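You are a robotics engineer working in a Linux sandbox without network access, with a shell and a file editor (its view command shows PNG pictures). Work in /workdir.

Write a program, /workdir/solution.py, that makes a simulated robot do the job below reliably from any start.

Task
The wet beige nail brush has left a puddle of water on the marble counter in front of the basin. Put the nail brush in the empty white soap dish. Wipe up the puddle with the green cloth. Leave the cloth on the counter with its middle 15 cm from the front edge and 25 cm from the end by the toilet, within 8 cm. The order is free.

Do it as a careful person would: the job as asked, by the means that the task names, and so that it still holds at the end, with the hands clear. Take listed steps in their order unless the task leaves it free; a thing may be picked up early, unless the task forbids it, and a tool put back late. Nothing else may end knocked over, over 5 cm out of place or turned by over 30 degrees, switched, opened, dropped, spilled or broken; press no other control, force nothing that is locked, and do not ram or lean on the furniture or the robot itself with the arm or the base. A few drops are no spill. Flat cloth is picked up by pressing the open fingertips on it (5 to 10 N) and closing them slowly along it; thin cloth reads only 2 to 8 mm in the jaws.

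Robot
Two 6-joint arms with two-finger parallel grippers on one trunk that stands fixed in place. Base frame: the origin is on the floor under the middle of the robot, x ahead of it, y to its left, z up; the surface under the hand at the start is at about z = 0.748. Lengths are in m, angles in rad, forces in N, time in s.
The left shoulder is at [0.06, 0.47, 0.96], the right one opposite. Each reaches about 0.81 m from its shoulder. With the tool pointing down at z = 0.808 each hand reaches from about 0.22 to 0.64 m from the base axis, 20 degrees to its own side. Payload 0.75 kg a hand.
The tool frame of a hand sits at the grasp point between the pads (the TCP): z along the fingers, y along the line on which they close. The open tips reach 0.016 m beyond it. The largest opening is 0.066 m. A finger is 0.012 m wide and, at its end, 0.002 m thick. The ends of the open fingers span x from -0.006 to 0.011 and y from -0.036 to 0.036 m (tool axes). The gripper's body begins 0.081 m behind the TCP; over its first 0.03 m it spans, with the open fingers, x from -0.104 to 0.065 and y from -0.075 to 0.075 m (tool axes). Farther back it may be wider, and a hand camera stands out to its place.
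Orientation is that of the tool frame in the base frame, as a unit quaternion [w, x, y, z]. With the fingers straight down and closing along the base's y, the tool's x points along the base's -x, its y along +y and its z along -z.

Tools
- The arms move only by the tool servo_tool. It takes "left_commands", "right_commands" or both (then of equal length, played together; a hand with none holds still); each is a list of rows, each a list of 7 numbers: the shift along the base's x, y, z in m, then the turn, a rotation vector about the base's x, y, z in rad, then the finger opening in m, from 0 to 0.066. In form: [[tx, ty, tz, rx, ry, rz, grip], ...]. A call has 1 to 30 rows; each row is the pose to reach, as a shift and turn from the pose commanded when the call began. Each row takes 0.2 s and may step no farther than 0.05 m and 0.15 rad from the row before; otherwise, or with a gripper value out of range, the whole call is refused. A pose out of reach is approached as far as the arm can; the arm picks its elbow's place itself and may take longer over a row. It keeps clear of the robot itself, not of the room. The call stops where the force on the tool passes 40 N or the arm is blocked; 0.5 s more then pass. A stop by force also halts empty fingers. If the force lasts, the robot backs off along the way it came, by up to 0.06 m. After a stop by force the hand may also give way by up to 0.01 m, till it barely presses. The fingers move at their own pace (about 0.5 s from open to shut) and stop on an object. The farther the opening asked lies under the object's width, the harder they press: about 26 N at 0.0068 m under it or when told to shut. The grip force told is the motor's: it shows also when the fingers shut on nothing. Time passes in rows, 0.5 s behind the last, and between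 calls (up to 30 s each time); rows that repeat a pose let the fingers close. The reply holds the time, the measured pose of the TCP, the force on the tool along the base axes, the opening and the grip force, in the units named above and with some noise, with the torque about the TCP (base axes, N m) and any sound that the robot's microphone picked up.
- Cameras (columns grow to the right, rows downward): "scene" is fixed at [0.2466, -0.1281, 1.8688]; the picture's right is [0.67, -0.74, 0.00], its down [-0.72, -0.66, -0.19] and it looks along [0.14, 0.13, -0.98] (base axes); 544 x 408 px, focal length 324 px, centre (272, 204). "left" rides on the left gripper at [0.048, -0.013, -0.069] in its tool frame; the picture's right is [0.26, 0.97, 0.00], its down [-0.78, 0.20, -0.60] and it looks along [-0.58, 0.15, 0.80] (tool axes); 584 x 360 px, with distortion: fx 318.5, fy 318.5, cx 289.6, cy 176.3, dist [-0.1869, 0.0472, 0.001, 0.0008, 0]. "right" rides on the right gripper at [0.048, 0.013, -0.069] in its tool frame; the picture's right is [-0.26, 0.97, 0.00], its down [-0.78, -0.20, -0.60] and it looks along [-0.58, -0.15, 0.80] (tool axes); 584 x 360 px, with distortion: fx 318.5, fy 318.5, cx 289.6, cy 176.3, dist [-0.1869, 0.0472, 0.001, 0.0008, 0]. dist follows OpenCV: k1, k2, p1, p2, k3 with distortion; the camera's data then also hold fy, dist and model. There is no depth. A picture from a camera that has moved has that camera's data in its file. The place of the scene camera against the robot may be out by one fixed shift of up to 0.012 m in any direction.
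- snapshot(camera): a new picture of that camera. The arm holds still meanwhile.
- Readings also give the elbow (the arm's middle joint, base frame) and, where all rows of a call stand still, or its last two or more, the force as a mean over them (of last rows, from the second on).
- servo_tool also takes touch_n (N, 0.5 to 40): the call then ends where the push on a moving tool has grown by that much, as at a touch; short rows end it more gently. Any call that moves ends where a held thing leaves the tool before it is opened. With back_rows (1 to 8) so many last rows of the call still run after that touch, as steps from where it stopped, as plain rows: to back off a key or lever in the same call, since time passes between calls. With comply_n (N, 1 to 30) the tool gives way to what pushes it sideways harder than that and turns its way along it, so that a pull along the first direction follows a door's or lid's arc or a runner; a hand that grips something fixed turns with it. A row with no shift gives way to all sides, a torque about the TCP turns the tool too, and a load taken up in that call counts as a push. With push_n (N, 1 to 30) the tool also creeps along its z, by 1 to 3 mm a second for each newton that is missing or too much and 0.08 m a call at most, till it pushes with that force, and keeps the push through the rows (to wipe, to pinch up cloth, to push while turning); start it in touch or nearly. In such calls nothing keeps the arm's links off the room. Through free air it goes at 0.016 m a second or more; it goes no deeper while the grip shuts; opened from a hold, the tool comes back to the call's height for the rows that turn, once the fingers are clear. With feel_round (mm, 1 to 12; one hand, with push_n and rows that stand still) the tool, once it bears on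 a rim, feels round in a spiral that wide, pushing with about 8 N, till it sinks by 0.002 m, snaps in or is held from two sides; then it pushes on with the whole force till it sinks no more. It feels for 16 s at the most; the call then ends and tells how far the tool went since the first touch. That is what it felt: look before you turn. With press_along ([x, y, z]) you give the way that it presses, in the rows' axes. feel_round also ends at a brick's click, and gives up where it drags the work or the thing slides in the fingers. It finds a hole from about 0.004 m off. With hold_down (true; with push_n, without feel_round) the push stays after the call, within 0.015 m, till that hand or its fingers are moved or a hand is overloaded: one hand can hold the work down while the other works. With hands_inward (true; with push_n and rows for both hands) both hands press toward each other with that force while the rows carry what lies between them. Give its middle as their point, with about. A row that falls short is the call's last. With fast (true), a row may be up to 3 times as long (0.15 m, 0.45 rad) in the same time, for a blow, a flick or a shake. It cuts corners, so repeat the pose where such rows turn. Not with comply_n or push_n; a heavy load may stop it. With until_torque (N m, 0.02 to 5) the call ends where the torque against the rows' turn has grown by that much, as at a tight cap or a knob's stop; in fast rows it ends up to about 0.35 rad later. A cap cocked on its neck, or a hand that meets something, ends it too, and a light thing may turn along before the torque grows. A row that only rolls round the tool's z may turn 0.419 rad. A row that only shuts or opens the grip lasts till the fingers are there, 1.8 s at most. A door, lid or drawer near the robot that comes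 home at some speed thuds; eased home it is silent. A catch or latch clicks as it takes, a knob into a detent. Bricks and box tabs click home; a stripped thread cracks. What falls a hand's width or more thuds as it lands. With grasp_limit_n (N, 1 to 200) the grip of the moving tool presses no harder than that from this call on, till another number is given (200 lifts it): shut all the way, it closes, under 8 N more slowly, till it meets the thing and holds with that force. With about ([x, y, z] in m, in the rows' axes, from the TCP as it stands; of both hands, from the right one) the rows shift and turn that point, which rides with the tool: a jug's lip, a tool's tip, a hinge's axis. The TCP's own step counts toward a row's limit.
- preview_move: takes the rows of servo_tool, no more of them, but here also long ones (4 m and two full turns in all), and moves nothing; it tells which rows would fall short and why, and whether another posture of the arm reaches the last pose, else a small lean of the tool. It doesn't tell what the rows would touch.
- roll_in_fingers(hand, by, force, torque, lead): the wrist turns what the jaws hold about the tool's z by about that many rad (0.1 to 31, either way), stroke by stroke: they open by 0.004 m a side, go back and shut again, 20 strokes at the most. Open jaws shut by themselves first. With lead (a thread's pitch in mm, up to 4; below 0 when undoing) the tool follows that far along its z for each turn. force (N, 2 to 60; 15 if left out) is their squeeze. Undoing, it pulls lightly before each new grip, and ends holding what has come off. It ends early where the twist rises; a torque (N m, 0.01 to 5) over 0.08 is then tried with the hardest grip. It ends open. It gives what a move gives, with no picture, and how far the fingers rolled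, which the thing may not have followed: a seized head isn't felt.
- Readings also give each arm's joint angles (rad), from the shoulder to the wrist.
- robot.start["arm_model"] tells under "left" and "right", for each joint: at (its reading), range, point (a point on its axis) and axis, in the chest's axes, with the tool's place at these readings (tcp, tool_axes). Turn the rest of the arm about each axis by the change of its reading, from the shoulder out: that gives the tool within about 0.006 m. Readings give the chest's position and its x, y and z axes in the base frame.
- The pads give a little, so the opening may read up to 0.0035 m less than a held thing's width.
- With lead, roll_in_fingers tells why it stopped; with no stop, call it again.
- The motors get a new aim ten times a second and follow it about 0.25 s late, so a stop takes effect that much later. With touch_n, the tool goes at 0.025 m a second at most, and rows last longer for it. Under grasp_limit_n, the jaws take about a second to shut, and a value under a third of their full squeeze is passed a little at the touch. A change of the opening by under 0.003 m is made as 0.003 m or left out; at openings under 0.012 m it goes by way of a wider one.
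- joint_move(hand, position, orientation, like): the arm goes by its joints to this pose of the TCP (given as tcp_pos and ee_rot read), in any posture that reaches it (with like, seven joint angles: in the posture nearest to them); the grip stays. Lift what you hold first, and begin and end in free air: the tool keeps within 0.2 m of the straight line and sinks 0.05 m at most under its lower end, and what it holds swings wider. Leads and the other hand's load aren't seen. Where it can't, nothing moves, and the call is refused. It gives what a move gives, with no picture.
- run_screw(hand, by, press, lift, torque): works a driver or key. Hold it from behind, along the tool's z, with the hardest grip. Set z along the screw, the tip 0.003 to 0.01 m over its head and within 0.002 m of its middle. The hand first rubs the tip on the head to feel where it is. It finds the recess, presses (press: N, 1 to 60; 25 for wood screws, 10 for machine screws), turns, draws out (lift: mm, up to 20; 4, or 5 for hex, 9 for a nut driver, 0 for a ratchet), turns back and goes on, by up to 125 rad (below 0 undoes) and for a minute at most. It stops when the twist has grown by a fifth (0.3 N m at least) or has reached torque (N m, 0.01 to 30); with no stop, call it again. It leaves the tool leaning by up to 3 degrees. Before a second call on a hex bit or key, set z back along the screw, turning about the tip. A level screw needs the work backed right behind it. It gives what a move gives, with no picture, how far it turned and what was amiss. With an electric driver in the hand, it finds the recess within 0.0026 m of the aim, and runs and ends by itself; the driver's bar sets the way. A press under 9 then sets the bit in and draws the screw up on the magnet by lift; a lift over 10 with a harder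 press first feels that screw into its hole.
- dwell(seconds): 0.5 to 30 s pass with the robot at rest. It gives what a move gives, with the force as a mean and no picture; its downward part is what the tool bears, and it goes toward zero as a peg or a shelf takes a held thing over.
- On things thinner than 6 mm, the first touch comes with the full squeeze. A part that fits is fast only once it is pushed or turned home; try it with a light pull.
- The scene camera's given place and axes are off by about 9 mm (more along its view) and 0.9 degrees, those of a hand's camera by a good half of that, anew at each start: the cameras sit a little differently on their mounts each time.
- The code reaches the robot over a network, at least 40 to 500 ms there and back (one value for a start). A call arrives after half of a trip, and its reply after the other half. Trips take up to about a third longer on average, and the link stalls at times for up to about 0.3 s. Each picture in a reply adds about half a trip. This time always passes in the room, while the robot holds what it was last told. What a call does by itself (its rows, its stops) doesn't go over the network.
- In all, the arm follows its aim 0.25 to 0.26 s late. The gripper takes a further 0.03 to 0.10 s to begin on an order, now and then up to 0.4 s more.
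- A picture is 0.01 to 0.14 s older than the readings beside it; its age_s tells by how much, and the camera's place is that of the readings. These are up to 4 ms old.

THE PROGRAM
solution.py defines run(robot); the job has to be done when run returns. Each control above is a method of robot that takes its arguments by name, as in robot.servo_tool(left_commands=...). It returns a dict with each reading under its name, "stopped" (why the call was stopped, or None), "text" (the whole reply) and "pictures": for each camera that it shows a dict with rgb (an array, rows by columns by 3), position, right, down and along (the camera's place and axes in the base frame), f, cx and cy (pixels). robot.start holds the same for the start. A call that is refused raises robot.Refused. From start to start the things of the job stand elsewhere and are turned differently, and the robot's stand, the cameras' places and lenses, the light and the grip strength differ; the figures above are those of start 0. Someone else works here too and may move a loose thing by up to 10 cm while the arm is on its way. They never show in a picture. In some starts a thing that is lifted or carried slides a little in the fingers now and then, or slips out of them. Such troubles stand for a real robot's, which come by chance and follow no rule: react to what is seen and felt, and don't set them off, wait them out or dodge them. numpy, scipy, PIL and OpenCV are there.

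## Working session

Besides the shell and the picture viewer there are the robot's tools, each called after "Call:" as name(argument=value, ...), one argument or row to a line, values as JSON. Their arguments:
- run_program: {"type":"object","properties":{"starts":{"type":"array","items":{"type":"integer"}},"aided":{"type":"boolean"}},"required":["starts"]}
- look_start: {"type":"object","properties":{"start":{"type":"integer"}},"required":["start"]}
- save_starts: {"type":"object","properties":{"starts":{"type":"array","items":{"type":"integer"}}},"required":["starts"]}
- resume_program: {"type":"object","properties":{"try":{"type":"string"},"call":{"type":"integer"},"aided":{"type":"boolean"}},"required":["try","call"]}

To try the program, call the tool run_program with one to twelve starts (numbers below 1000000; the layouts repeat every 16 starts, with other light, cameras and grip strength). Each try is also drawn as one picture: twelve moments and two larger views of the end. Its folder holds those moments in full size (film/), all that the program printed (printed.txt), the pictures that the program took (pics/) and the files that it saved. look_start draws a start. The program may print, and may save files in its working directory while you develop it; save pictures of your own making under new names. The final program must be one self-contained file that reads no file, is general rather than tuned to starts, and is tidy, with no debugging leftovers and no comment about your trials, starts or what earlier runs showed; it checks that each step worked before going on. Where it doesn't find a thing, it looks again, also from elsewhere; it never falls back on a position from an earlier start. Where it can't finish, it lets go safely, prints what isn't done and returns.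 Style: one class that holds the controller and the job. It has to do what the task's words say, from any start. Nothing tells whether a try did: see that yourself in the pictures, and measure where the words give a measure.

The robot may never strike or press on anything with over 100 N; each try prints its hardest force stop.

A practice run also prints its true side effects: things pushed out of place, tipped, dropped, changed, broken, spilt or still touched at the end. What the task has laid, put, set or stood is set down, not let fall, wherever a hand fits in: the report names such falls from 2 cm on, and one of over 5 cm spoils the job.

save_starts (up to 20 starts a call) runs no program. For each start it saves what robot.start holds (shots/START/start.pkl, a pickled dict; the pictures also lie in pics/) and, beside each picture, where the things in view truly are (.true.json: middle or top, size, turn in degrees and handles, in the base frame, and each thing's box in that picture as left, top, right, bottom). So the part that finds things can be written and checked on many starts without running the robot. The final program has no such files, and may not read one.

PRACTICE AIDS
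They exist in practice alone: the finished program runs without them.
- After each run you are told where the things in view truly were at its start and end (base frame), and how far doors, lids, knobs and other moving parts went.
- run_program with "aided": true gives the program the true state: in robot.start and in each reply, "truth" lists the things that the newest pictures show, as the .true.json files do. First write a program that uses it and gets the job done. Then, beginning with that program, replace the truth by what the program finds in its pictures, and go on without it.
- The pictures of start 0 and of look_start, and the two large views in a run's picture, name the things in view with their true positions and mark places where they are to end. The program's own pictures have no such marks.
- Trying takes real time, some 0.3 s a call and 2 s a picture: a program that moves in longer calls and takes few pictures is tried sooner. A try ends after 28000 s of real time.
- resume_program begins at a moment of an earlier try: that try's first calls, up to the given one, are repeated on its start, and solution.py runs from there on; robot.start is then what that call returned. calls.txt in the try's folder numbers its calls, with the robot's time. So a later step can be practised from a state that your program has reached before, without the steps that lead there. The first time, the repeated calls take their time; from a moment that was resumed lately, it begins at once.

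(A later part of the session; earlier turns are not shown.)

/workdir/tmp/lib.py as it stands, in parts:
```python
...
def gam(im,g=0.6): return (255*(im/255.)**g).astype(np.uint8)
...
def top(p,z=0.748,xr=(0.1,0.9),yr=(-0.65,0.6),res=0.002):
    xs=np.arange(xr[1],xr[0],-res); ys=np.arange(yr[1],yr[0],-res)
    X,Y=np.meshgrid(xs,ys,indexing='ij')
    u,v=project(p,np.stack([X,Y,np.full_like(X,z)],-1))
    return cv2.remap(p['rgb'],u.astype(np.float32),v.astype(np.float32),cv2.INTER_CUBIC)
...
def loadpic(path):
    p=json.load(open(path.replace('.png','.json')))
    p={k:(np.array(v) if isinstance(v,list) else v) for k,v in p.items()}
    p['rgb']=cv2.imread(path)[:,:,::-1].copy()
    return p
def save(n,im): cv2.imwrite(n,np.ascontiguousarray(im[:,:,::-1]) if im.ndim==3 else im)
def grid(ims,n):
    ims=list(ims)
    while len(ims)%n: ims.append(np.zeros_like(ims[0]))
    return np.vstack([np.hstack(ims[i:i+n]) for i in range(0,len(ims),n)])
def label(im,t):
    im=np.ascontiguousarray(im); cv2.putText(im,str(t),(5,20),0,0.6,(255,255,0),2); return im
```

Call:
run_program(
  starts=[138,139,140,141,142,143,144,145,146,147,148,149],
  aided=false,
)

```text
start 138: the program ran to its end; ended at 137 s after 91 calls; force stops 0; side effects: none; picture: runs/030_start138/film.png
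truly, at the start (base frame, m): nail brush middle [0.441, -0.163, 0.765], turned 159.0 degrees; soap dish top [0.447, -0.309, 0.758], turned 157.0 degrees; green cloth middle [0.688, 0.422, 0.76], its own corners [[0.697, 0.51, 0.752], [0.746, 0.467, 0.754], [0.712, 0.517, 0.752], [0.668, 0.451, 0.757]], 21% lying open; counter front strip top [0.335, -0.15, 0.748], turned -90.0 degrees; blue cloth middle [0.609, -0.684, 0.749], its own corners [[0.462, -0.829, 0.749], [0.743, -0.831, 0.749], [0.751, -0.548, 0.749], [0.47, -0.545, 0.749]], 100% lying open; top vanity drawer middle [0.498, -0.533, 0.653], slid to 0.0 (shut 0.0, open 0.575); plastic cup middle [0.797, -0.693, 0.798], turned -90.0 degrees; spray bottle trigger middle [0.833, -0.767, 0.973], turned to -0.0 degrees (shut 0.0, open 20.0); sponge middle [0.798, -0.587, 0.764]; spray bottle middle [0.865, -0.785, 0.883], turned -30.0 degrees; toothbrush middle [0.875, -0.636, 0.846], turned 134.0 degrees; soap dish middle [0.447, -0.309, 0.76], turned 157.0 degrees
truly, at the end (base frame, m): nail brush middle [0.449, -0.306, 0.774], turned 157.0 degrees; soap dish top [0.447, -0.309, 0.758], turned 157.0 degrees; green cloth middle [0.326, 0.31, 0.761], its own corners [[0.323, 0.349, 0.749], [0.372, 0.352, 0.75], [0.312, 0.36, 0.749], [0.311, 0.327, 0.76]], 16% lying open; counter front strip top [0.335, -0.15, 0.748], turned -90.0 degrees; blue cloth middle [0.609, -0.684, 0.749], its own corners [[0.462, -0.829, 0.749], [0.743, -0.831, 0.749], [0.751, -0.548, 0.749], [0.47, -0.545, 0.749]], 100% lying open; top vanity drawer middle [0.498, -0.533, 0.653], slid to 0.0 (shut 0.0, open 0.575); soap dish middle [0.447, -0.309, 0.76], turned 157.0 degrees
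truly, parts that move: top vanity drawer slides from 0 (shut) to 575 (open) mm: 0 at the start, 0 to 0 on the way, 0 at the end; spray bottle trigger turns from 0 (shut) to 20 (open) degrees: -0 at the start, -0 to -0 on the way, -0 at the end; pop-up drain stopper slides from 0 (shut) to 10 (open) mm: -0 at the start, -0 to -0 on the way, -0 at the end; soap pump bottle pump slides from 0 (shut) to 13 (open) mm: -0 at the start, -0 to -0 on the way, -0 at the end; third vanity drawer slides from 0 (shut) to 575 (open) mm: 0 at the start, 0 to 0 on the way, 0 at the end; towel ring turns from 0 (shut) to 100 (open) degrees: 0 at the start, 0 to 0 on the way, 0 at the end; tap lever turns from 0 (shut) to 40 (open) degrees: -0 at the start, -0 to -0 on the way, -0 at the end; tap temperature dial turns from 0 (shut) to 90 (open) degrees: 0 at the start, 0 to 0 on the way, 0 at the end

start 139: the program ran to its end; ended at 182 s after 117 calls; force stops 0; side effects: none; picture: runs/030_start139/film.png
truly, at the start (base frame, m): nail brush middle [0.295, 0.073, 0.765], turned 163.0 degrees; soap dish top [0.249, -0.108, 0.758], turned 6.0 degrees; green cloth middle [0.638, 0.372, 0.76], its own corners [[0.647, 0.46, 0.752], [0.696, 0.417, 0.754], [0.662, 0.467, 0.752], [0.618, 0.401, 0.757]], 21% lying open; counter front strip top [0.285, -0.2, 0.748], turned -90.0 degrees; soap dish middle [0.249, -0.108, 0.76], turned 6.0 degrees; white tray middle [0.73, 0.4, 0.756], turned -88.0 degrees
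truly, at the end (base frame, m): nail brush middle [0.251, -0.122, 0.774], turned -175.0 degrees; soap dish top [0.248, -0.114, 0.758], turned 5.0 degrees; green cloth middle [0.319, 0.267, 0.764], its own corners [[0.326, 0.315, 0.749], [0.363, 0.3, 0.749], [0.31, 0.323, 0.75], [0.294, 0.28, 0.778]], 13% lying open; counter front strip top [0.285, -0.2, 0.748], turned -90.0 degrees; blue cloth middle [0.559, -0.734, 0.749], its own corners [[0.412, -0.879, 0.749], [0.693, -0.881, 0.749], [0.701, -0.598, 0.749], [0.42, -0.595, 0.749]], 100% lying open
truly, parts that move: tap lever turns from 0 (shut) to 40 (open) degrees: -0 at the start, -0 to -0 on the way, -0 at the end; tap temperature dial turns from 0 (shut) to 90 (open) degrees: 0 at the start, 0 to 0 on the way, 0 at the end; pop-up drain stopper slides from 0 (shut) to 10 (open) mm: -0 at the start, -0 to -0 on the way, -0 at the end

start 140: the program ran to its end; ended at 142 s after 92 calls; force stops 0; side effects: none; picture: runs/030_start140/film.png
truly, at the start (base frame, m): nail brush middle [0.357, -0.268, 0.765], turned 58.0 degrees; soap dish top [0.355, -0.465, 0.758], turned -141.0 degrees; green cloth middle [0.688, 0.372, 0.76], its own corners [[0.697, 0.46, 0.752], [0.746, 0.417, 0.754], [0.712, 0.467, 0.752], [0.668, 0.401, 0.757]], 21% lying open; counter front strip top [0.335, -0.2, 0.748], turned -90.0 degrees; soap dish middle [0.355, -0.465, 0.76], turned -141.0 degrees
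truly, at the end (base frame, m): nail brush middle [0.361, -0.464, 0.774], turned 38.0 degrees; soap dish top [0.355, -0.465, 0.758], turned -141.0 degrees; green cloth middle [0.338, 0.257, 0.761], its own corners [[0.318, 0.326, 0.751], [0.387, 0.307, 0.749], [0.337, 0.342, 0.75], [0.322, 0.271, 0.761]], 17% lying open; counter front strip top [0.335, -0.2, 0.748], turned -90.0 degrees; soap dish middle [0.355, -0.465, 0.76], turned -141.0 degrees; blue cloth middle [0.609, -0.734, 0.749], its own corners [[0.462, -0.879, 0.749], [0.743, -0.881, 0.749], [0.751, -0.598, 0.749], [0.469, -0.595, 0.749]], 100% lying open; towel ring middle [0.156, 0.385, 0.604], turned to 0.0 degrees (shut 0.0, open 100.0)
truly, parts that move: towel ring turns from 0 (shut) to 100 (open) degrees: 0 at the start, 0 to 0 on the way, 0 at the end; tap lever turns from 0 (shut) to 40 (open) degrees: -0 at the start, -0 to -0 on the way, -0 at the end; tap temperature dial turns from 0 (shut) to 90 (open) degrees: 0 at the start, 0 to 0 on the way, 0 at the end; pop-up drain stopper slides from 0 (shut) to 10 (open) mm: -0 at the start, -0 to -0 on the way, -0 at the end

start 141: the program ran to its end; ended at 186 s after 99 calls; force stops 0; side effects: none; picture: runs/030_start141/film.png
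truly, at the start (base frame, m): nail brush middle [0.236, -0.161, 0.765], turned -51.0 degrees; soap dish top [0.276, -0.432, 0.758], turned -145.0 degrees; green cloth middle [0.638, 0.372, 0.76], its own corners [[0.647, 0.46, 0.752], [0.696, 0.417, 0.754], [0.662, 0.467, 0.752], [0.618, 0.401, 0.757]], 21% lying open; counter front strip top [0.285, -0.2, 0.748], turned -90.0 degrees; tap lever middle [0.798, 0.197, 0.844], turned to -0.0 degrees (shut 0.0, open 40.0); white tray middle [0.73, 0.4, 0.756], turned -88.0 degrees; tap temperature dial middle [0.817, 0.196, 0.836], turned to 0.0 degrees (shut 0.0, open 90.0); soap dish middle [0.276, -0.432, 0.76], turned -145.0 degrees
truly, at the end (base frame, m): nail brush middle [0.267, -0.439, 0.774], turned -143.0 degrees; soap dish top [0.276, -0.432, 0.758], turned -145.0 degrees; green cloth middle [0.308, 0.267, 0.765], its own corners [[0.31, 0.315, 0.749], [0.347, 0.306, 0.749], [0.293, 0.328, 0.749], [0.286, 0.277, 0.777]], 13% lying open; counter front strip top [0.285, -0.2, 0.748], turned -90.0 degrees; soap dish middle [0.276, -0.432, 0.76], turned -145.0 degrees; blue cloth middle [0.559, -0.734, 0.749], its own corners [[0.412, -0.879, 0.749], [0.693, -0.881, 0.749], [0.701, -0.598, 0.749], [0.42, -0.595, 0.749]], 100% lying open
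truly, parts that move: tap lever turns from 0 (shut) to 40 (open) degrees: -0 at the start, -0 to -0 on the way, -0 at the end; tap temperature dial turns from 0 (shut) to 90 (open) degrees: 0 at the start, 0 to 0 on the way, 0 at the end; pop-up drain stopper slides from 0 (shut) to 10 (open) mm: -0 at the start, -0 to -0 on the way, -0 at the end

start 142: the program ran to its end; ended at 139 s after 88 calls; force stops 0; side effects: none; picture: runs/030_start142/film.png
truly, at the start (base frame, m): nail brush middle [0.346, 0.073, 0.765], turned -129.0 degrees; soap dish top [0.424, -0.157, 0.758], turned -155.0 degrees; green cloth middle [0.638, 0.422, 0.76], its own corners [[0.647, 0.51, 0.752], [0.696, 0.467, 0.754], [0.662, 0.517, 0.752], [0.618, 0.451, 0.757]], 21% lying open; counter front strip top [0.285, -0.15, 0.748], turned -90.0 degrees; soap dish middle [0.424, -0.157, 0.76], turned -155.0 degrees
truly, at the end (base frame, m): nail brush middle [0.418, -0.16, 0.774], turned -153.0 degrees; soap dish top [0.424, -0.157, 0.758], turned -155.0 degrees; green cloth middle [0.3, 0.306, 0.764], its own corners [[0.305, 0.361, 0.749], [0.348, 0.349, 0.749], [0.293, 0.373, 0.749], [0.282, 0.318, 0.769]], 14% lying open; counter front strip top [0.285, -0.15, 0.748], turned -90.0 degrees; blue cloth middle [0.559, -0.684, 0.749], its own corners [[0.412, -0.829, 0.749], [0.693, -0.831, 0.749], [0.701, -0.548, 0.749], [0.419, -0.545, 0.749]], 100% lying open
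truly, parts that move: pop-up drain stopper slides from 0 (shut) to 10 (open) mm: -0 at the start, -0 to -0 on the way, -0 at the end; tap lever turns from 0 (shut) to 40 (open) degrees: -0 at the start, -0 to -0 on the way, -0 at the end; tap temperature dial turns from 0 (shut) to 90 (open) degrees: 0 at the start, 0 to 0 on the way, 0 at the end

start 143: the program ran to its end; ended at 144 s after 92 calls; force stops 0; side effects: none; picture: runs/030_start143/film.png
truly, at the start (base frame, m): nail brush middle [0.33, -0.093, 0.765], turned 13.0 degrees; soap dish top [0.369, -0.226, 0.758], turned 22.0 degrees; green cloth middle [0.638, 0.372, 0.76], its own corners [[0.647, 0.46, 0.752], [0.696, 0.417, 0.754], [0.662, 0.467, 0.752], [0.618, 0.401, 0.757]], 21% lying open; counter front strip top [0.285, -0.2, 0.748], turned -90.0 degrees; soap dish middle [0.369, -0.226, 0.76], turned 22.0 degrees
truly, at the end (base frame, m): nail brush middle [0.377, -0.228, 0.774], turned 22.0 degrees; soap dish top [0.369, -0.226, 0.758], turned 22.0 degrees; green cloth middle [0.319, 0.248, 0.766], its own corners [[0.333, 0.291, 0.749], [0.365, 0.275, 0.76], [0.316, 0.297, 0.749], [0.296, 0.259, 0.782]], 12% lying open; counter front strip top [0.285, -0.2, 0.748], turned -90.0 degrees; blue cloth middle [0.559, -0.734, 0.749], its own corners [[0.412, -0.879, 0.749], [0.693, -0.881, 0.749], [0.701, -0.598, 0.749], [0.42, -0.595, 0.749]], 100% lying open
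truly, parts that move: pop-up drain stopper slides from 0 (shut) to 10 (open) mm: -0 at the start, -0 to -0 on the way, -0 at the end; tap lever turns from 0 (shut) to 40 (open) degrees: -0 at the start, -0 to -0 on the way, -0 at the end; tap temperature dial turns from 0 (shut) to 90 (open) degrees: 0 at the start, 0 to 0 on the way, 0 at the end

start 144: the program ran to its end; ended at 159 s after 100 calls; force stops 0; side effects: none; picture: runs/030_start144/film.png
truly, at the start (base frame, m): nail brush middle [0.248, -0.259, 0.765], turned -167.0 degrees; soap dish top [0.382, -0.428, 0.758], turned -174.0 degrees; green cloth middle [0.688, 0.322, 0.76], its own corners [[0.697, 0.41, 0.752], [0.746, 0.367, 0.754], [0.712, 0.417, 0.752], [0.668, 0.351, 0.757]], 21% lying open; counter front strip top [0.335, -0.25, 0.748], turned -90.0 degrees; soap dish middle [0.382, -0.428, 0.76], turned -174.0 degrees
truly, at the end (base frame, m): nail brush middle [0.393, -0.427, 0.774], turned -175.0 degrees; soap dish top [0.382, -0.428, 0.758], turned -174.0 degrees; green cloth middle [0.346, 0.216, 0.767], its own corners [[0.342, 0.254, 0.749], [0.381, 0.256, 0.749], [0.331, 0.261, 0.749], [0.334, 0.222, 0.786]], 13% lying open; counter front strip top [0.335, -0.25, 0.748], turned -90.0 degrees; soap dish middle [0.382, -0.428, 0.76], turned -174.0 degrees; blue cloth middle [0.609, -0.784, 0.749], its own corners [[0.462, -0.929, 0.749], [0.743, -0.931, 0.749], [0.751, -0.648, 0.749], [0.469, -0.645, 0.749]], 100% lying open
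truly, parts that move: towel ring turns from 0 (shut) to 100 (open) degrees: 0 at the start, 0 to 0 on the way, 0 at the end; tap lever turns from 0 (shut) to 40 (open) degrees: -0 at the start, -0 to -0 on the way, -0 at the end; tap temperature dial turns from 0 (shut) to 90 (open) degrees: 0 at the start, 0 to 0 on the way, 0 at the end; pop-up drain stopper slides from 0 (shut) to 10 (open) mm: -0 at the start, -0 to -0 on the way, -0 at the end

start 145: the program ran to its end; ended at 145 s after 85 calls; force stops 0; side effects: none; picture: runs/030_start145/film.png
truly, at the start (base frame, m): nail brush middle [0.346, -0.138, 0.765], turned -53.0 degrees; soap dish top [0.473, -0.387, 0.758], turned -145.0 degrees; green cloth middle [0.688, 0.372, 0.76], its own corners [[0.697, 0.46, 0.752], [0.746, 0.417, 0.754], [0.712, 0.467, 0.752], [0.668, 0.401, 0.757]], 21% lying open; counter front strip top [0.335, -0.2, 0.748], turned -90.0 degrees
truly, at the end (base frame, m): nail brush middle [0.478, -0.39, 0.774], turned 32.0 degrees; soap dish top [0.473, -0.387, 0.758], turned -145.0 degrees; green cloth middle [0.348, 0.26, 0.762], its own corners [[0.341, 0.319, 0.749], [0.39, 0.3, 0.749], [0.334, 0.324, 0.751], [0.33, 0.275, 0.768]], 15% lying open; counter front strip top [0.335, -0.2, 0.748], turned -90.0 degrees; soap dish middle [0.473, -0.387, 0.76], turned -145.0 degrees; blue cloth middle [0.609, -0.734, 0.749], its own corners [[0.462, -0.879, 0.749], [0.743, -0.881, 0.749], [0.751, -0.598, 0.749], [0.469, -0.595, 0.749]], 100% lying open; towel ring middle [0.156, 0.385, 0.604], turned to 0.0 degrees (shut 0.0, open 100.0)
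truly, parts that move: towel ring turns from 0 (shut) to 100 (open) degrees: 0 at the start, 0 to 0 on the way, 0 at the end; soap pump bottle pump slides from 0 (shut) to 13 (open) mm: -0 at the start, -0 to -0 on the way, -0 at the end; tap lever turns from 0 (shut) to 40 (open) degrees: -0 at the start, -0 to -0 on the way, -0 at the end; tap temperature dial turns from 0 (shut) to 90 (open) degrees: 0 at the start, 0 to 0 on the way, 0 at the end; pop-up drain stopper slides from 0 (shut) to 10 (open) mm: -0 at the start, -0 to -0 on the way, -0 at the end

start 146: the program ran to its end; ended at 134 s after 87 calls; force stops 0; side effects: none; picture: runs/030_start146/film.png
truly, at the start (base frame, m): nail brush middle [0.341, 0.023, 0.765], turned 164.0 degrees; soap dish top [0.385, -0.219, 0.758], turned 85.0 degrees; green cloth middle [0.638, 0.372, 0.76], its own corners [[0.647, 0.46, 0.752], [0.696, 0.417, 0.754], [0.662, 0.467, 0.752], [0.618, 0.401, 0.757]], 21% lying open; counter front strip top [0.285, -0.2, 0.748], turned -90.0 degrees; soap dish middle [0.385, -0.219, 0.76], turned 85.0 degrees; white tray middle [0.73, 0.4, 0.756], turned -88.0 degrees; tap lever middle [0.798, 0.197, 0.844], turned to -0.0 degrees (shut 0.0, open 40.0)
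truly, at the end (base frame, m): nail brush middle [0.381, -0.215, 0.774], turned -94.0 degrees; soap dish top [0.385, -0.219, 0.758], turned 85.0 degrees; green cloth middle [0.299, 0.242, 0.76], its own corners [[0.287, 0.314, 0.749], [0.337, 0.298, 0.749], [0.28, 0.317, 0.752], [0.276, 0.251, 0.755]], 17% lying open; counter front strip top [0.285, -0.2, 0.748], turned -90.0 degrees; blue cloth middle [0.559, -0.734, 0.749], its own corners [[0.412, -0.879, 0.749], [0.693, -0.881, 0.749], [0.701, -0.598, 0.749], [0.419, -0.595, 0.749]], 100% lying open
truly, parts that move: tap lever turns from 0 (shut) to 40 (open) degrees: -0 at the start, -0 to -0 on the way, -0 at the end; pop-up drain stopper slides from 0 (shut) to 10 (open) mm: -0 at the start, -0 to -0 on the way, -0 at the end; tap temperature dial turns from 0 (shut) to 90 (open) degrees: 0 at the start, 0 to 0 on the way, 0 at the end

start 147: the program ran to its end; ended at 146 s after 86 calls; force stops 0; side effects: none; picture: runs/030_start147/film.png
truly, at the start (base frame, m): nail brush middle [0.364, 0.041, 0.765], turned -26.0 degrees; soap dish top [0.394, -0.239, 0.758], turned -96.0 degrees; green cloth middle [0.688, 0.372, 0.76], its own corners [[0.697, 0.46, 0.752], [0.746, 0.417, 0.754], [0.712, 0.467, 0.752], [0.668, 0.401, 0.757]], 21% lying open; counter front strip top [0.335, -0.2, 0.748], turned -90.0 degrees; soap dish middle [0.394, -0.239, 0.76], turned -96.0 degrees; white tray middle [0.78, 0.4, 0.756], turned -88.0 degrees
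truly, at the end (base frame, m): nail brush middle [0.398, -0.241, 0.774], turned 77.0 degrees; soap dish top [0.394, -0.239, 0.758], turned -96.0 degrees; green cloth middle [0.343, 0.259, 0.763], its own corners [[0.336, 0.308, 0.749], [0.385, 0.299, 0.749], [0.333, 0.321, 0.75], [0.336, 0.282, 0.777]], 15% lying open; counter front strip top [0.335, -0.2, 0.748], turned -90.0 degrees; blue cloth middle [0.609, -0.734, 0.749], its own corners [[0.462, -0.879, 0.749], [0.743, -0.881, 0.749], [0.751, -0.598, 0.749], [0.469, -0.595, 0.749]], 100% lying open; towel ring middle [0.156, 0.385, 0.604], turned to 0.0 degrees (shut 0.0, open 100.0)
truly, parts that move: towel ring turns from 0 (shut) to 100 (open) degrees: 0 at the start, 0 to 0 on the way, 0 at the end; pop-up drain stopper slides from 0 (shut) to 10 (open) mm: -0 at the start, -0 to -0 on the way, -0 at the end; tap lever turns from 0 (shut) to 40 (open) degrees: -0 at the start, -0 to -0 on the way, -0 at the end; tap temperature dial turns from 0 (shut) to 90 (open) degrees: 0 at the start, 0 to 0 on the way, 0 at the end

start 148: the program ran to its end; ended at 160 s after 85 calls; force stops 0; side effects: none; picture: runs/030_start148/film.png
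truly, at the start (base frame, m): nail brush middle [0.34, -0.067, 0.765], turned 111.0 degrees; soap dish top [0.391, -0.265, 0.758], turned 115.0 degrees; green cloth middle [0.638, 0.372, 0.76], its own corners [[0.647, 0.46, 0.752], [0.696, 0.417, 0.754], [0.662, 0.467, 0.752], [0.618, 0.401, 0.757]], 21% lying open; counter front strip top [0.285, -0.2, 0.748], turned -90.0 degrees; soap dish middle [0.391, -0.265, 0.76], turned 115.0 degrees; white tray middle [0.73, 0.4, 0.756], turned -88.0 degrees; tap lever middle [0.798, 0.197, 0.844], turned to -0.0 degrees (shut 0.0, open 40.0); tap temperature dial middle [0.817, 0.196, 0.836], turned to 0.0 degrees (shut 0.0, open 90.0)
truly, at the end (base frame, m): nail brush middle [0.389, -0.265, 0.774], turned 113.0 degrees; soap dish top [0.391, -0.265, 0.758], turned 115.0 degrees; green cloth middle [0.311, 0.253, 0.763], its own corners [[0.314, 0.302, 0.749], [0.347, 0.299, 0.749], [0.292, 0.308, 0.749], [0.288, 0.265, 0.77]], 14% lying open; counter front strip top [0.285, -0.2, 0.748], turned -90.0 degrees; blue cloth middle [0.559, -0.734, 0.749], its own corners [[0.412, -0.879, 0.749], [0.693, -0.881, 0.749], [0.701, -0.598, 0.749], [0.42, -0.595, 0.749]], 100% lying open
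truly, parts that move: tap lever turns from 0 (shut) to 40 (open) degrees: -0 at the start, -0 to -0 on the way, -0 at the end; tap temperature dial turns from 0 (shut) to 90 (open) degrees: 0 at the start, 0 to 0 on the way, 0 at the end; pop-up drain stopper slides from 0 (shut) to 10 (open) mm: -0 at the start, -0 to -0 on the way, -0 at the end

start 149: the program ran to its end; ended at 213 s after 127 calls; force stops 0; side effects: none; picture: runs/030_start149/film.png
truly, at the start (base frame, m): nail brush middle [0.344, -0.006, 0.765], turned -170.0 degrees; soap dish top [0.408, -0.257, 0.758], turned -155.0 degrees; green cloth middle [0.638, 0.372, 0.76], its own corners [[0.647, 0.46, 0.752], [0.696, 0.417, 0.754], [0.662, 0.467, 0.752], [0.618, 0.401, 0.757]], 21% lying open; counter front strip top [0.285, -0.2, 0.748], turned -90.0 degrees; soap dish middle [0.408, -0.257, 0.76], turned -155.0 degrees; white tray middle [0.73, 0.4, 0.756], turned -88.0 degrees
truly, at the end (base frame, m): nail brush middle [0.415, -0.261, 0.774], turned -154.0 degrees; soap dish top [0.408, -0.257, 0.758], turned -154.0 degrees; green cloth middle [0.313, 0.268, 0.764], its own corners [[0.319, 0.323, 0.749], [0.353, 0.312, 0.749], [0.299, 0.33, 0.749], [0.29, 0.277, 0.77]], 14% lying open; counter front strip top [0.285, -0.2, 0.748], turned -90.0 degrees; blue cloth middle [0.559, -0.734, 0.749], its own corners [[0.412, -0.879, 0.749], [0.693, -0.881, 0.749], [0.701, -0.598, 0.749], [0.419, -0.595, 0.749]], 100% lying open
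truly, parts that move: pop-up drain stopper slides from 0 (shut) to 10 (open) mm: -0 at the start, -0 to -0 on the way, -0 at the end; tap lever turns from 0 (shut) to 40 (open) degrees: -0 at the start, -0 to -0 on the way, -0 at the end; tap temperature dial turns from 0 (shut) to 90 (open) degrees: 0 at the start, 0 to 0 on the way, 0 at the end
```

```bash
cd /workdir && ls runs/030_start138 runs/030_start138/pics runs/030_start138/film; cat runs/030_start*/printed.txt | head; cat tmp/vp.py; cat tmp/lib.py | head -40; cat runs/030_start138/pics/$(ls runs/030_start138/pics | grep json | tail -1)
```

```text
runs/030_start138:
calls.txt
film
film.png
pics
printed.txt
solution.py

runs/030_start138/film:
00_0s.png
01_10s.png
02_21s.png
03_42s.png
04_50s.png
05_61s.png
06_74s.png
07_91s.png
08_103s.png
09_126s.png
10_133s.png
11_137s.png

runs/030_start138/pics:
000_left.json
000_left.png
000_right.json
000_right.png
000_scene.json
000_scene.png
003_scene.json
003_scene.png
004_scene.json
004_scene.png
006_right.json
006_right.png
010_right.json
010_right.png
013_right.json
013_right.png
018_right.json
018_right.png
020_right.json
020_right.png
021_right.json
021_right.png
026_right.json
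026_right.png
037_right.json
037_right.png
041_left.json
041_left.png
043_left.json
043_left.png
045_left.json
045_left.png
047_left.json
047_left.png
050_scene.json
050_scene.png
051_scene.json
051_scene.png
055_right.json
055_right.png
057_scene.json
057_scene.png
060_left.json
060_left.png
062_left.json
062_left.png
094_right.json
094_right.png
105_scene.json
105_scene.png
107_left.json
107_left.png
109_scene.json
109_scene.png
110_scene.json
110_scene.png
import sys,glob,cv2,numpy as np
from lib import *
fs=sorted(glob.glob(f'../runs/{sys.argv[1]}/pics/*.png'))
a,b=int(sys.argv[2]),int(sys.argv[3])
ims=[label(cv2.resize(gam(cv2.imread(f)[:,:,::-1]),(438,270)),f.split('/')[-1][:-4]) for f in fs[a:b]]
save('v2.png',grid(ims,4))
import cv2, numpy as np, json, pickle
def gam(im,g=0.6): return (255*(im/255.)**g).astype(np.uint8)
def project(p,P):
    d=P-np.asarray(p['position'])
    z=d@np.asarray(p['along']); x=d@np.asarray(p['right'])/z; y=d@np.asarray(p['down'])/z
    ok=z>0.01
    if 'dist' in p:
        k1,k2,p1,p2,k3=p['dist']; r2=x*x+y*y
        ok&=r2<2.2
        g=1+k1*r2+k2*r2**2+k3*r2**3
        x,y=x*g+2*p1*x*y+p2*(r2+2*x*x), y*g+p1*(r2+2*y*y)+2*p2*x*y
    u=p['cx']+p['f']*x; v=p['cy']+p.get('fy',p['f'])*y
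    return np.where(ok,u,-10),np.where(ok,v,-10)
def top(p,z=0.748,xr=(0.1,0.9),yr=(-0.65,0.6),res=0.002):
    xs=np.arange(xr[1],xr[0],-res); ys=np.arange(yr[1],yr[0],-res)
    X,Y=np.meshgrid(xs,ys,indexing='ij')
    u,v=project(p,np.stack([X,Y,np.full_like(X,z)],-1))
    return cv2.remap(p['rgb'],u.astype(np.float32),v.astype(np.float32),cv2.INTER_CUBIC)
def load(s): return pickle.load(open(f'/workdir/shots/{s}/start.pkl','rb'))
def truth(s): return json.load(open(f'/workdir/shots/{s}/pics/000_scene.true.json'))['things']
def loadpic(path):
    p=json.load(open(path.replace('.png','.json')))
    p={k:(np.array(v) if isinstance(v,list) else v) for k,v in p.items()}
    p['rgb']=cv2.imread(path)[:,:,::-1].copy()
    return p
def save(n,im): cv2.imwrite(n,np.ascontiguousarray(im[:,:,::-1]) if im.ndim==3 else im)
def grid(ims,n):
    ims=list(ims)
    while len(ims)%n: ims.append(np.zeros_like(ims[0]))
    return np.vstack([np.hstack(ims[i:i+n]) for i in range(0,len(ims),n)])
def label(im,t):
    im=np.ascontiguousarray(im); cv2.putText(im,str(t),(5,20),0,0.6,(255,255,0),2); return im
{"position": [0.0368, -0.21, 1.9353], "right": [0.1321, -0.9912, 0.0], "down": [-0.9049, -0.1206, -0.4083], "along": [0.4047, 0.0539, -0.9129], "f": 431.4, "cx": 272.0, "cy": 204.0, "age_s": 0.053}
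```

```bash
cd /workdir/tmp && cat > vw.py <<'EOF'
# right-hand view of the puddle before and after the wipe, for final builds
import sys,glob,cv2,numpy as np
from lib import *
ims=[]
for d in sorted(glob.glob(f'../runs/{sys.argv[1]}'))[int(sys.argv[2]):int(sys.argv[3])]:
    fs=sorted(glob.glob(d+'/pics/*.png'))[3:]
    cams=[f.split('_')[-1][:-4] for f in fs]
    k=next(i for i in range(len(fs)-2) if cams[i:i+3]==['left']*3 and 'scene' in cams[i:] and cams[i:].index('scene')<6 and 'right' in cams[i:])
    R=[f for f,c in zip(fs[k:],cams[k:]) if c=='right']
    for f in (R[0],R[-1]):
        ims.append(label(cv2.resize(gam(cv2.imread(f)[:,:,::-1]),(438,270)),d.split('start')[-1]+' '+f.split('/')[-1][:-4]+' n%d'%len(R)))
save('v2.png',grid(ims,4))
EOF
python3 vw.py '030_*' 0 12
```

```text
(no output)
```

View /workdir/tmp/v2.png

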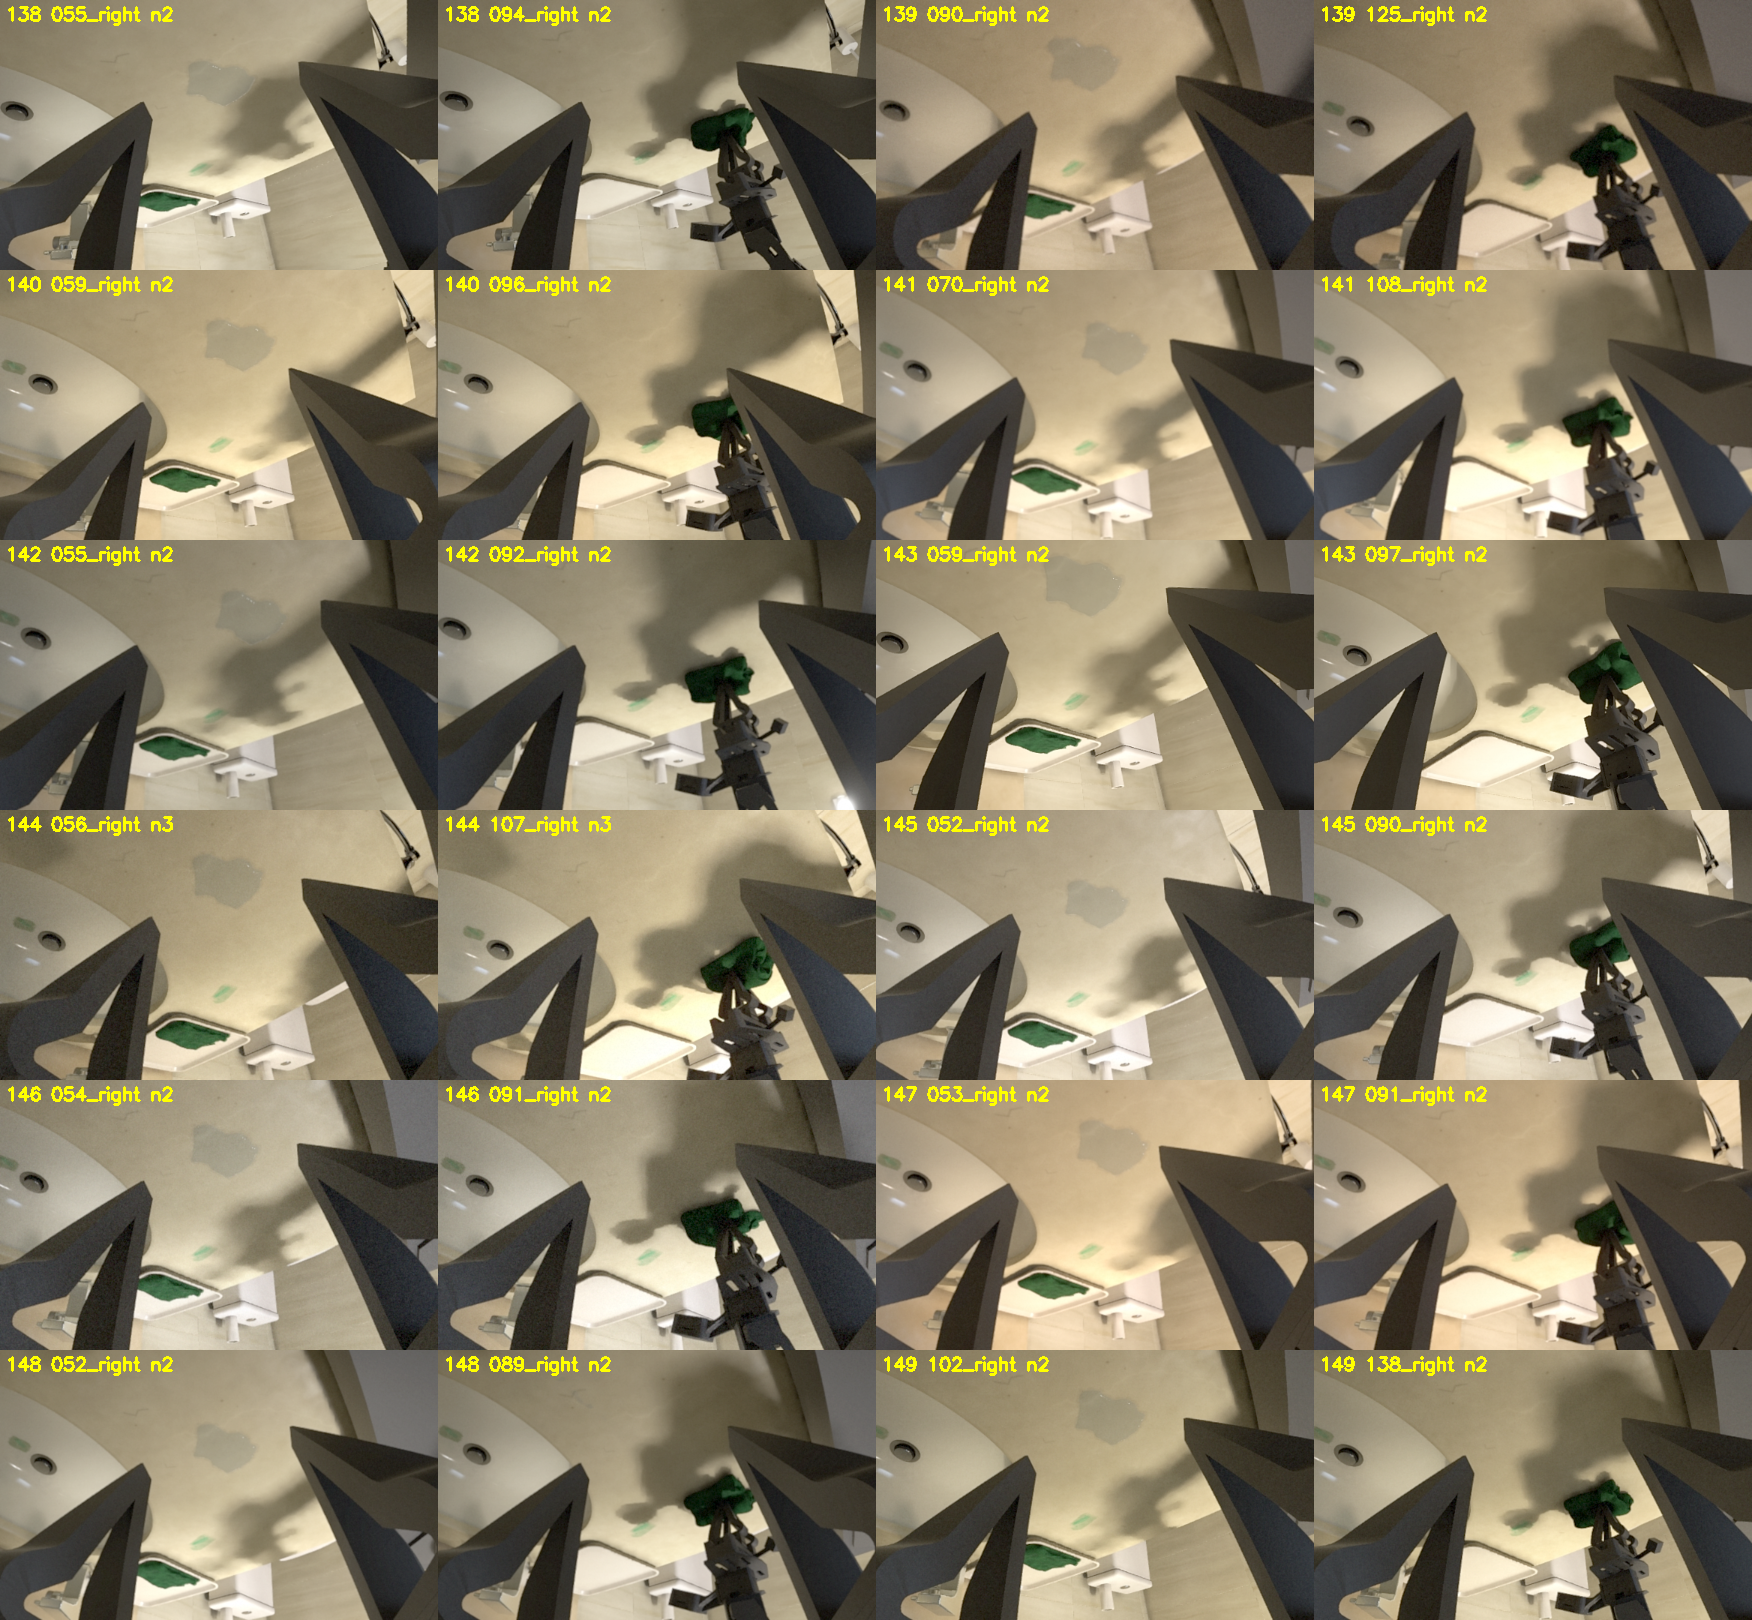

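```bash
cd /workdir/tmp && cat > vs.py <<'EOF'
import sys,glob,cv2,numpy as np
from lib import *
ims=[]
for d in sorted(glob.glob(f'../runs/{sys.argv[1]}')):
    fs=sorted(glob.glob(d+'/pics/*scene.png'))
    for f in (fs[2],fs[-1]):
        t=top(loadpic(f),xr=(0.18,0.5),yr=(-0.02,0.40),res=0.0015).astype(float)
        m=np.median(t.reshape(-1,3),0); t=np.clip(140*(t/m)**1.2,0,255).astype(np.uint8)
        ims.append(label(t,d.split('start')[-1]+' '+f.split('/')[-1][:3]))
save('v.png',grid(ims,6))
EOF
python3 vs.py '030_*'; python3 vp.py 030_start149 3 27
```

```text
(no output)
```

View /workdir/tmp/v.png

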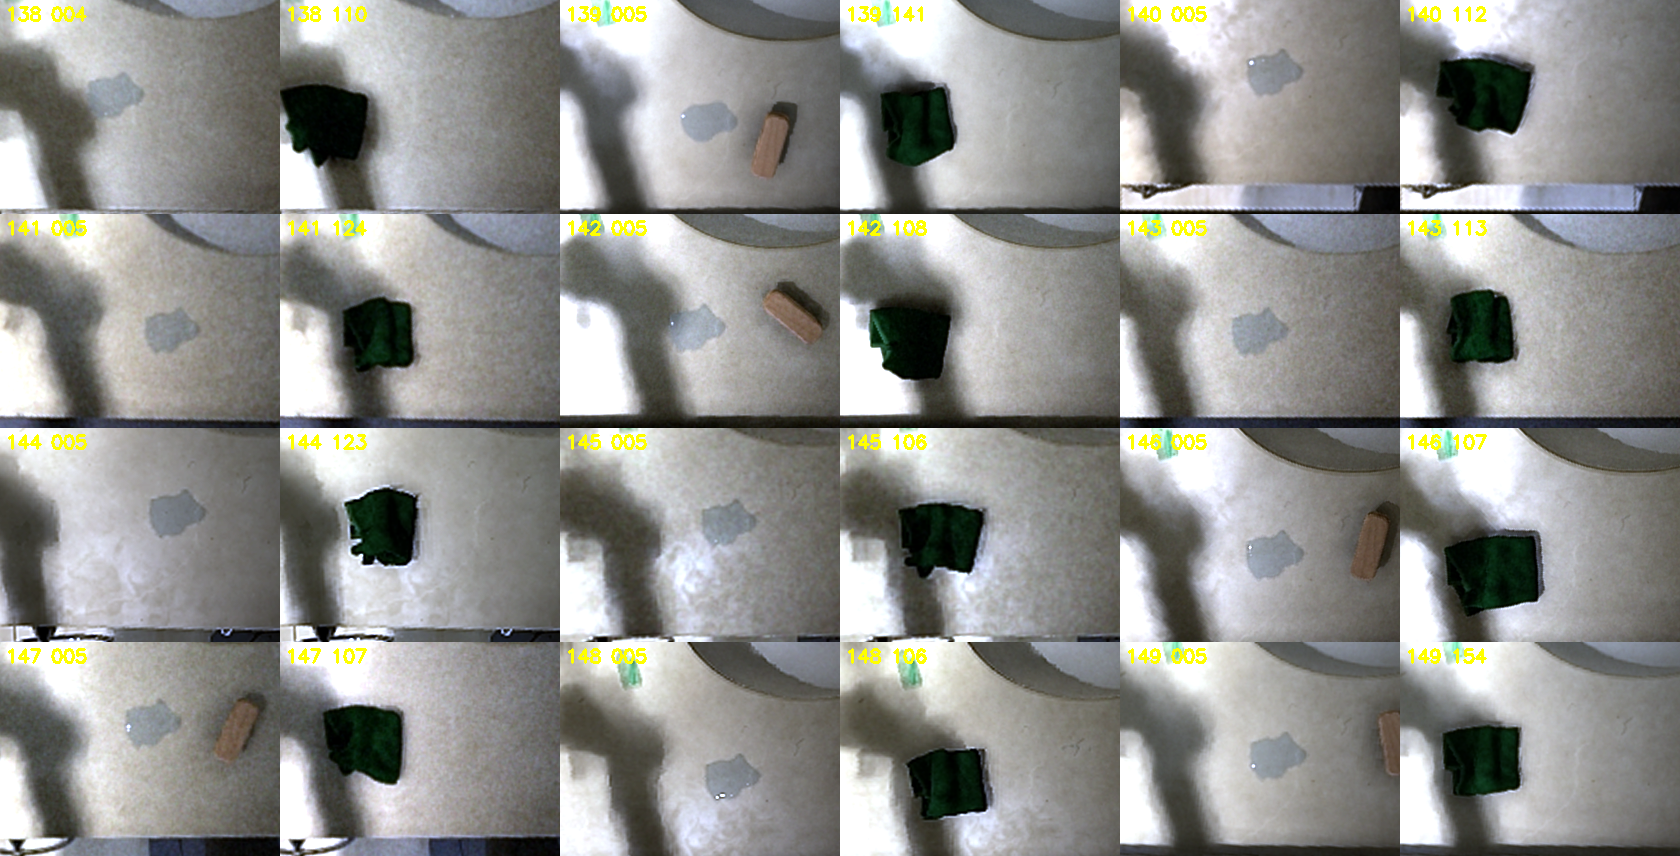

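View /workdir/tmp/v2.png

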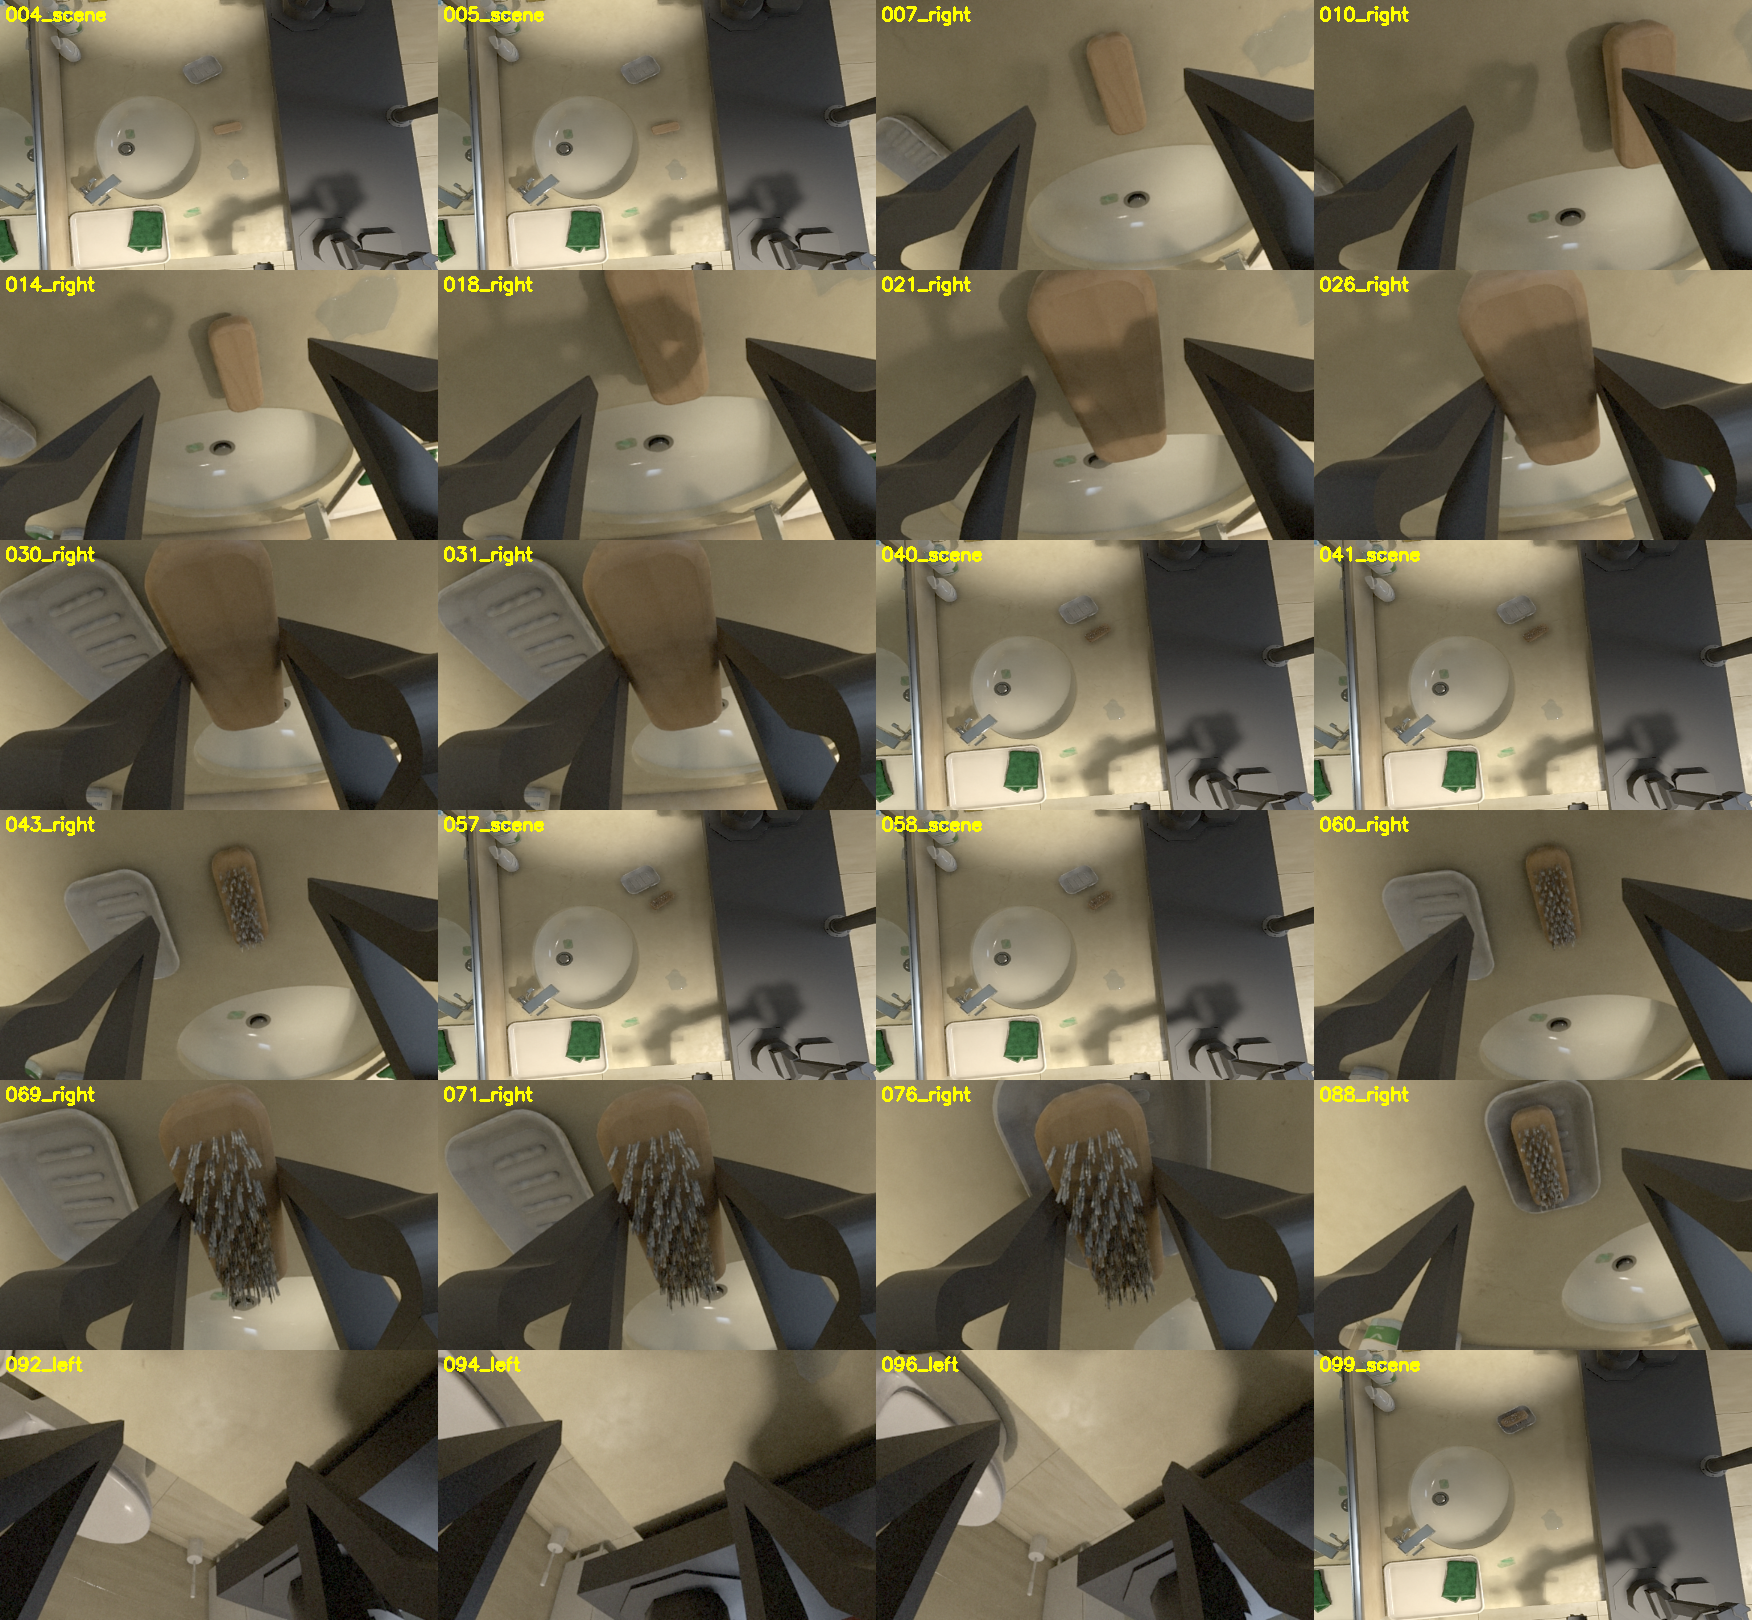

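```bash
cd /workdir/tmp && python3 vp.py 030_start139 4 24 && cp v2.png v3.png && python3 vp.py 030_start141 4 20
```

```text
(no output)
```

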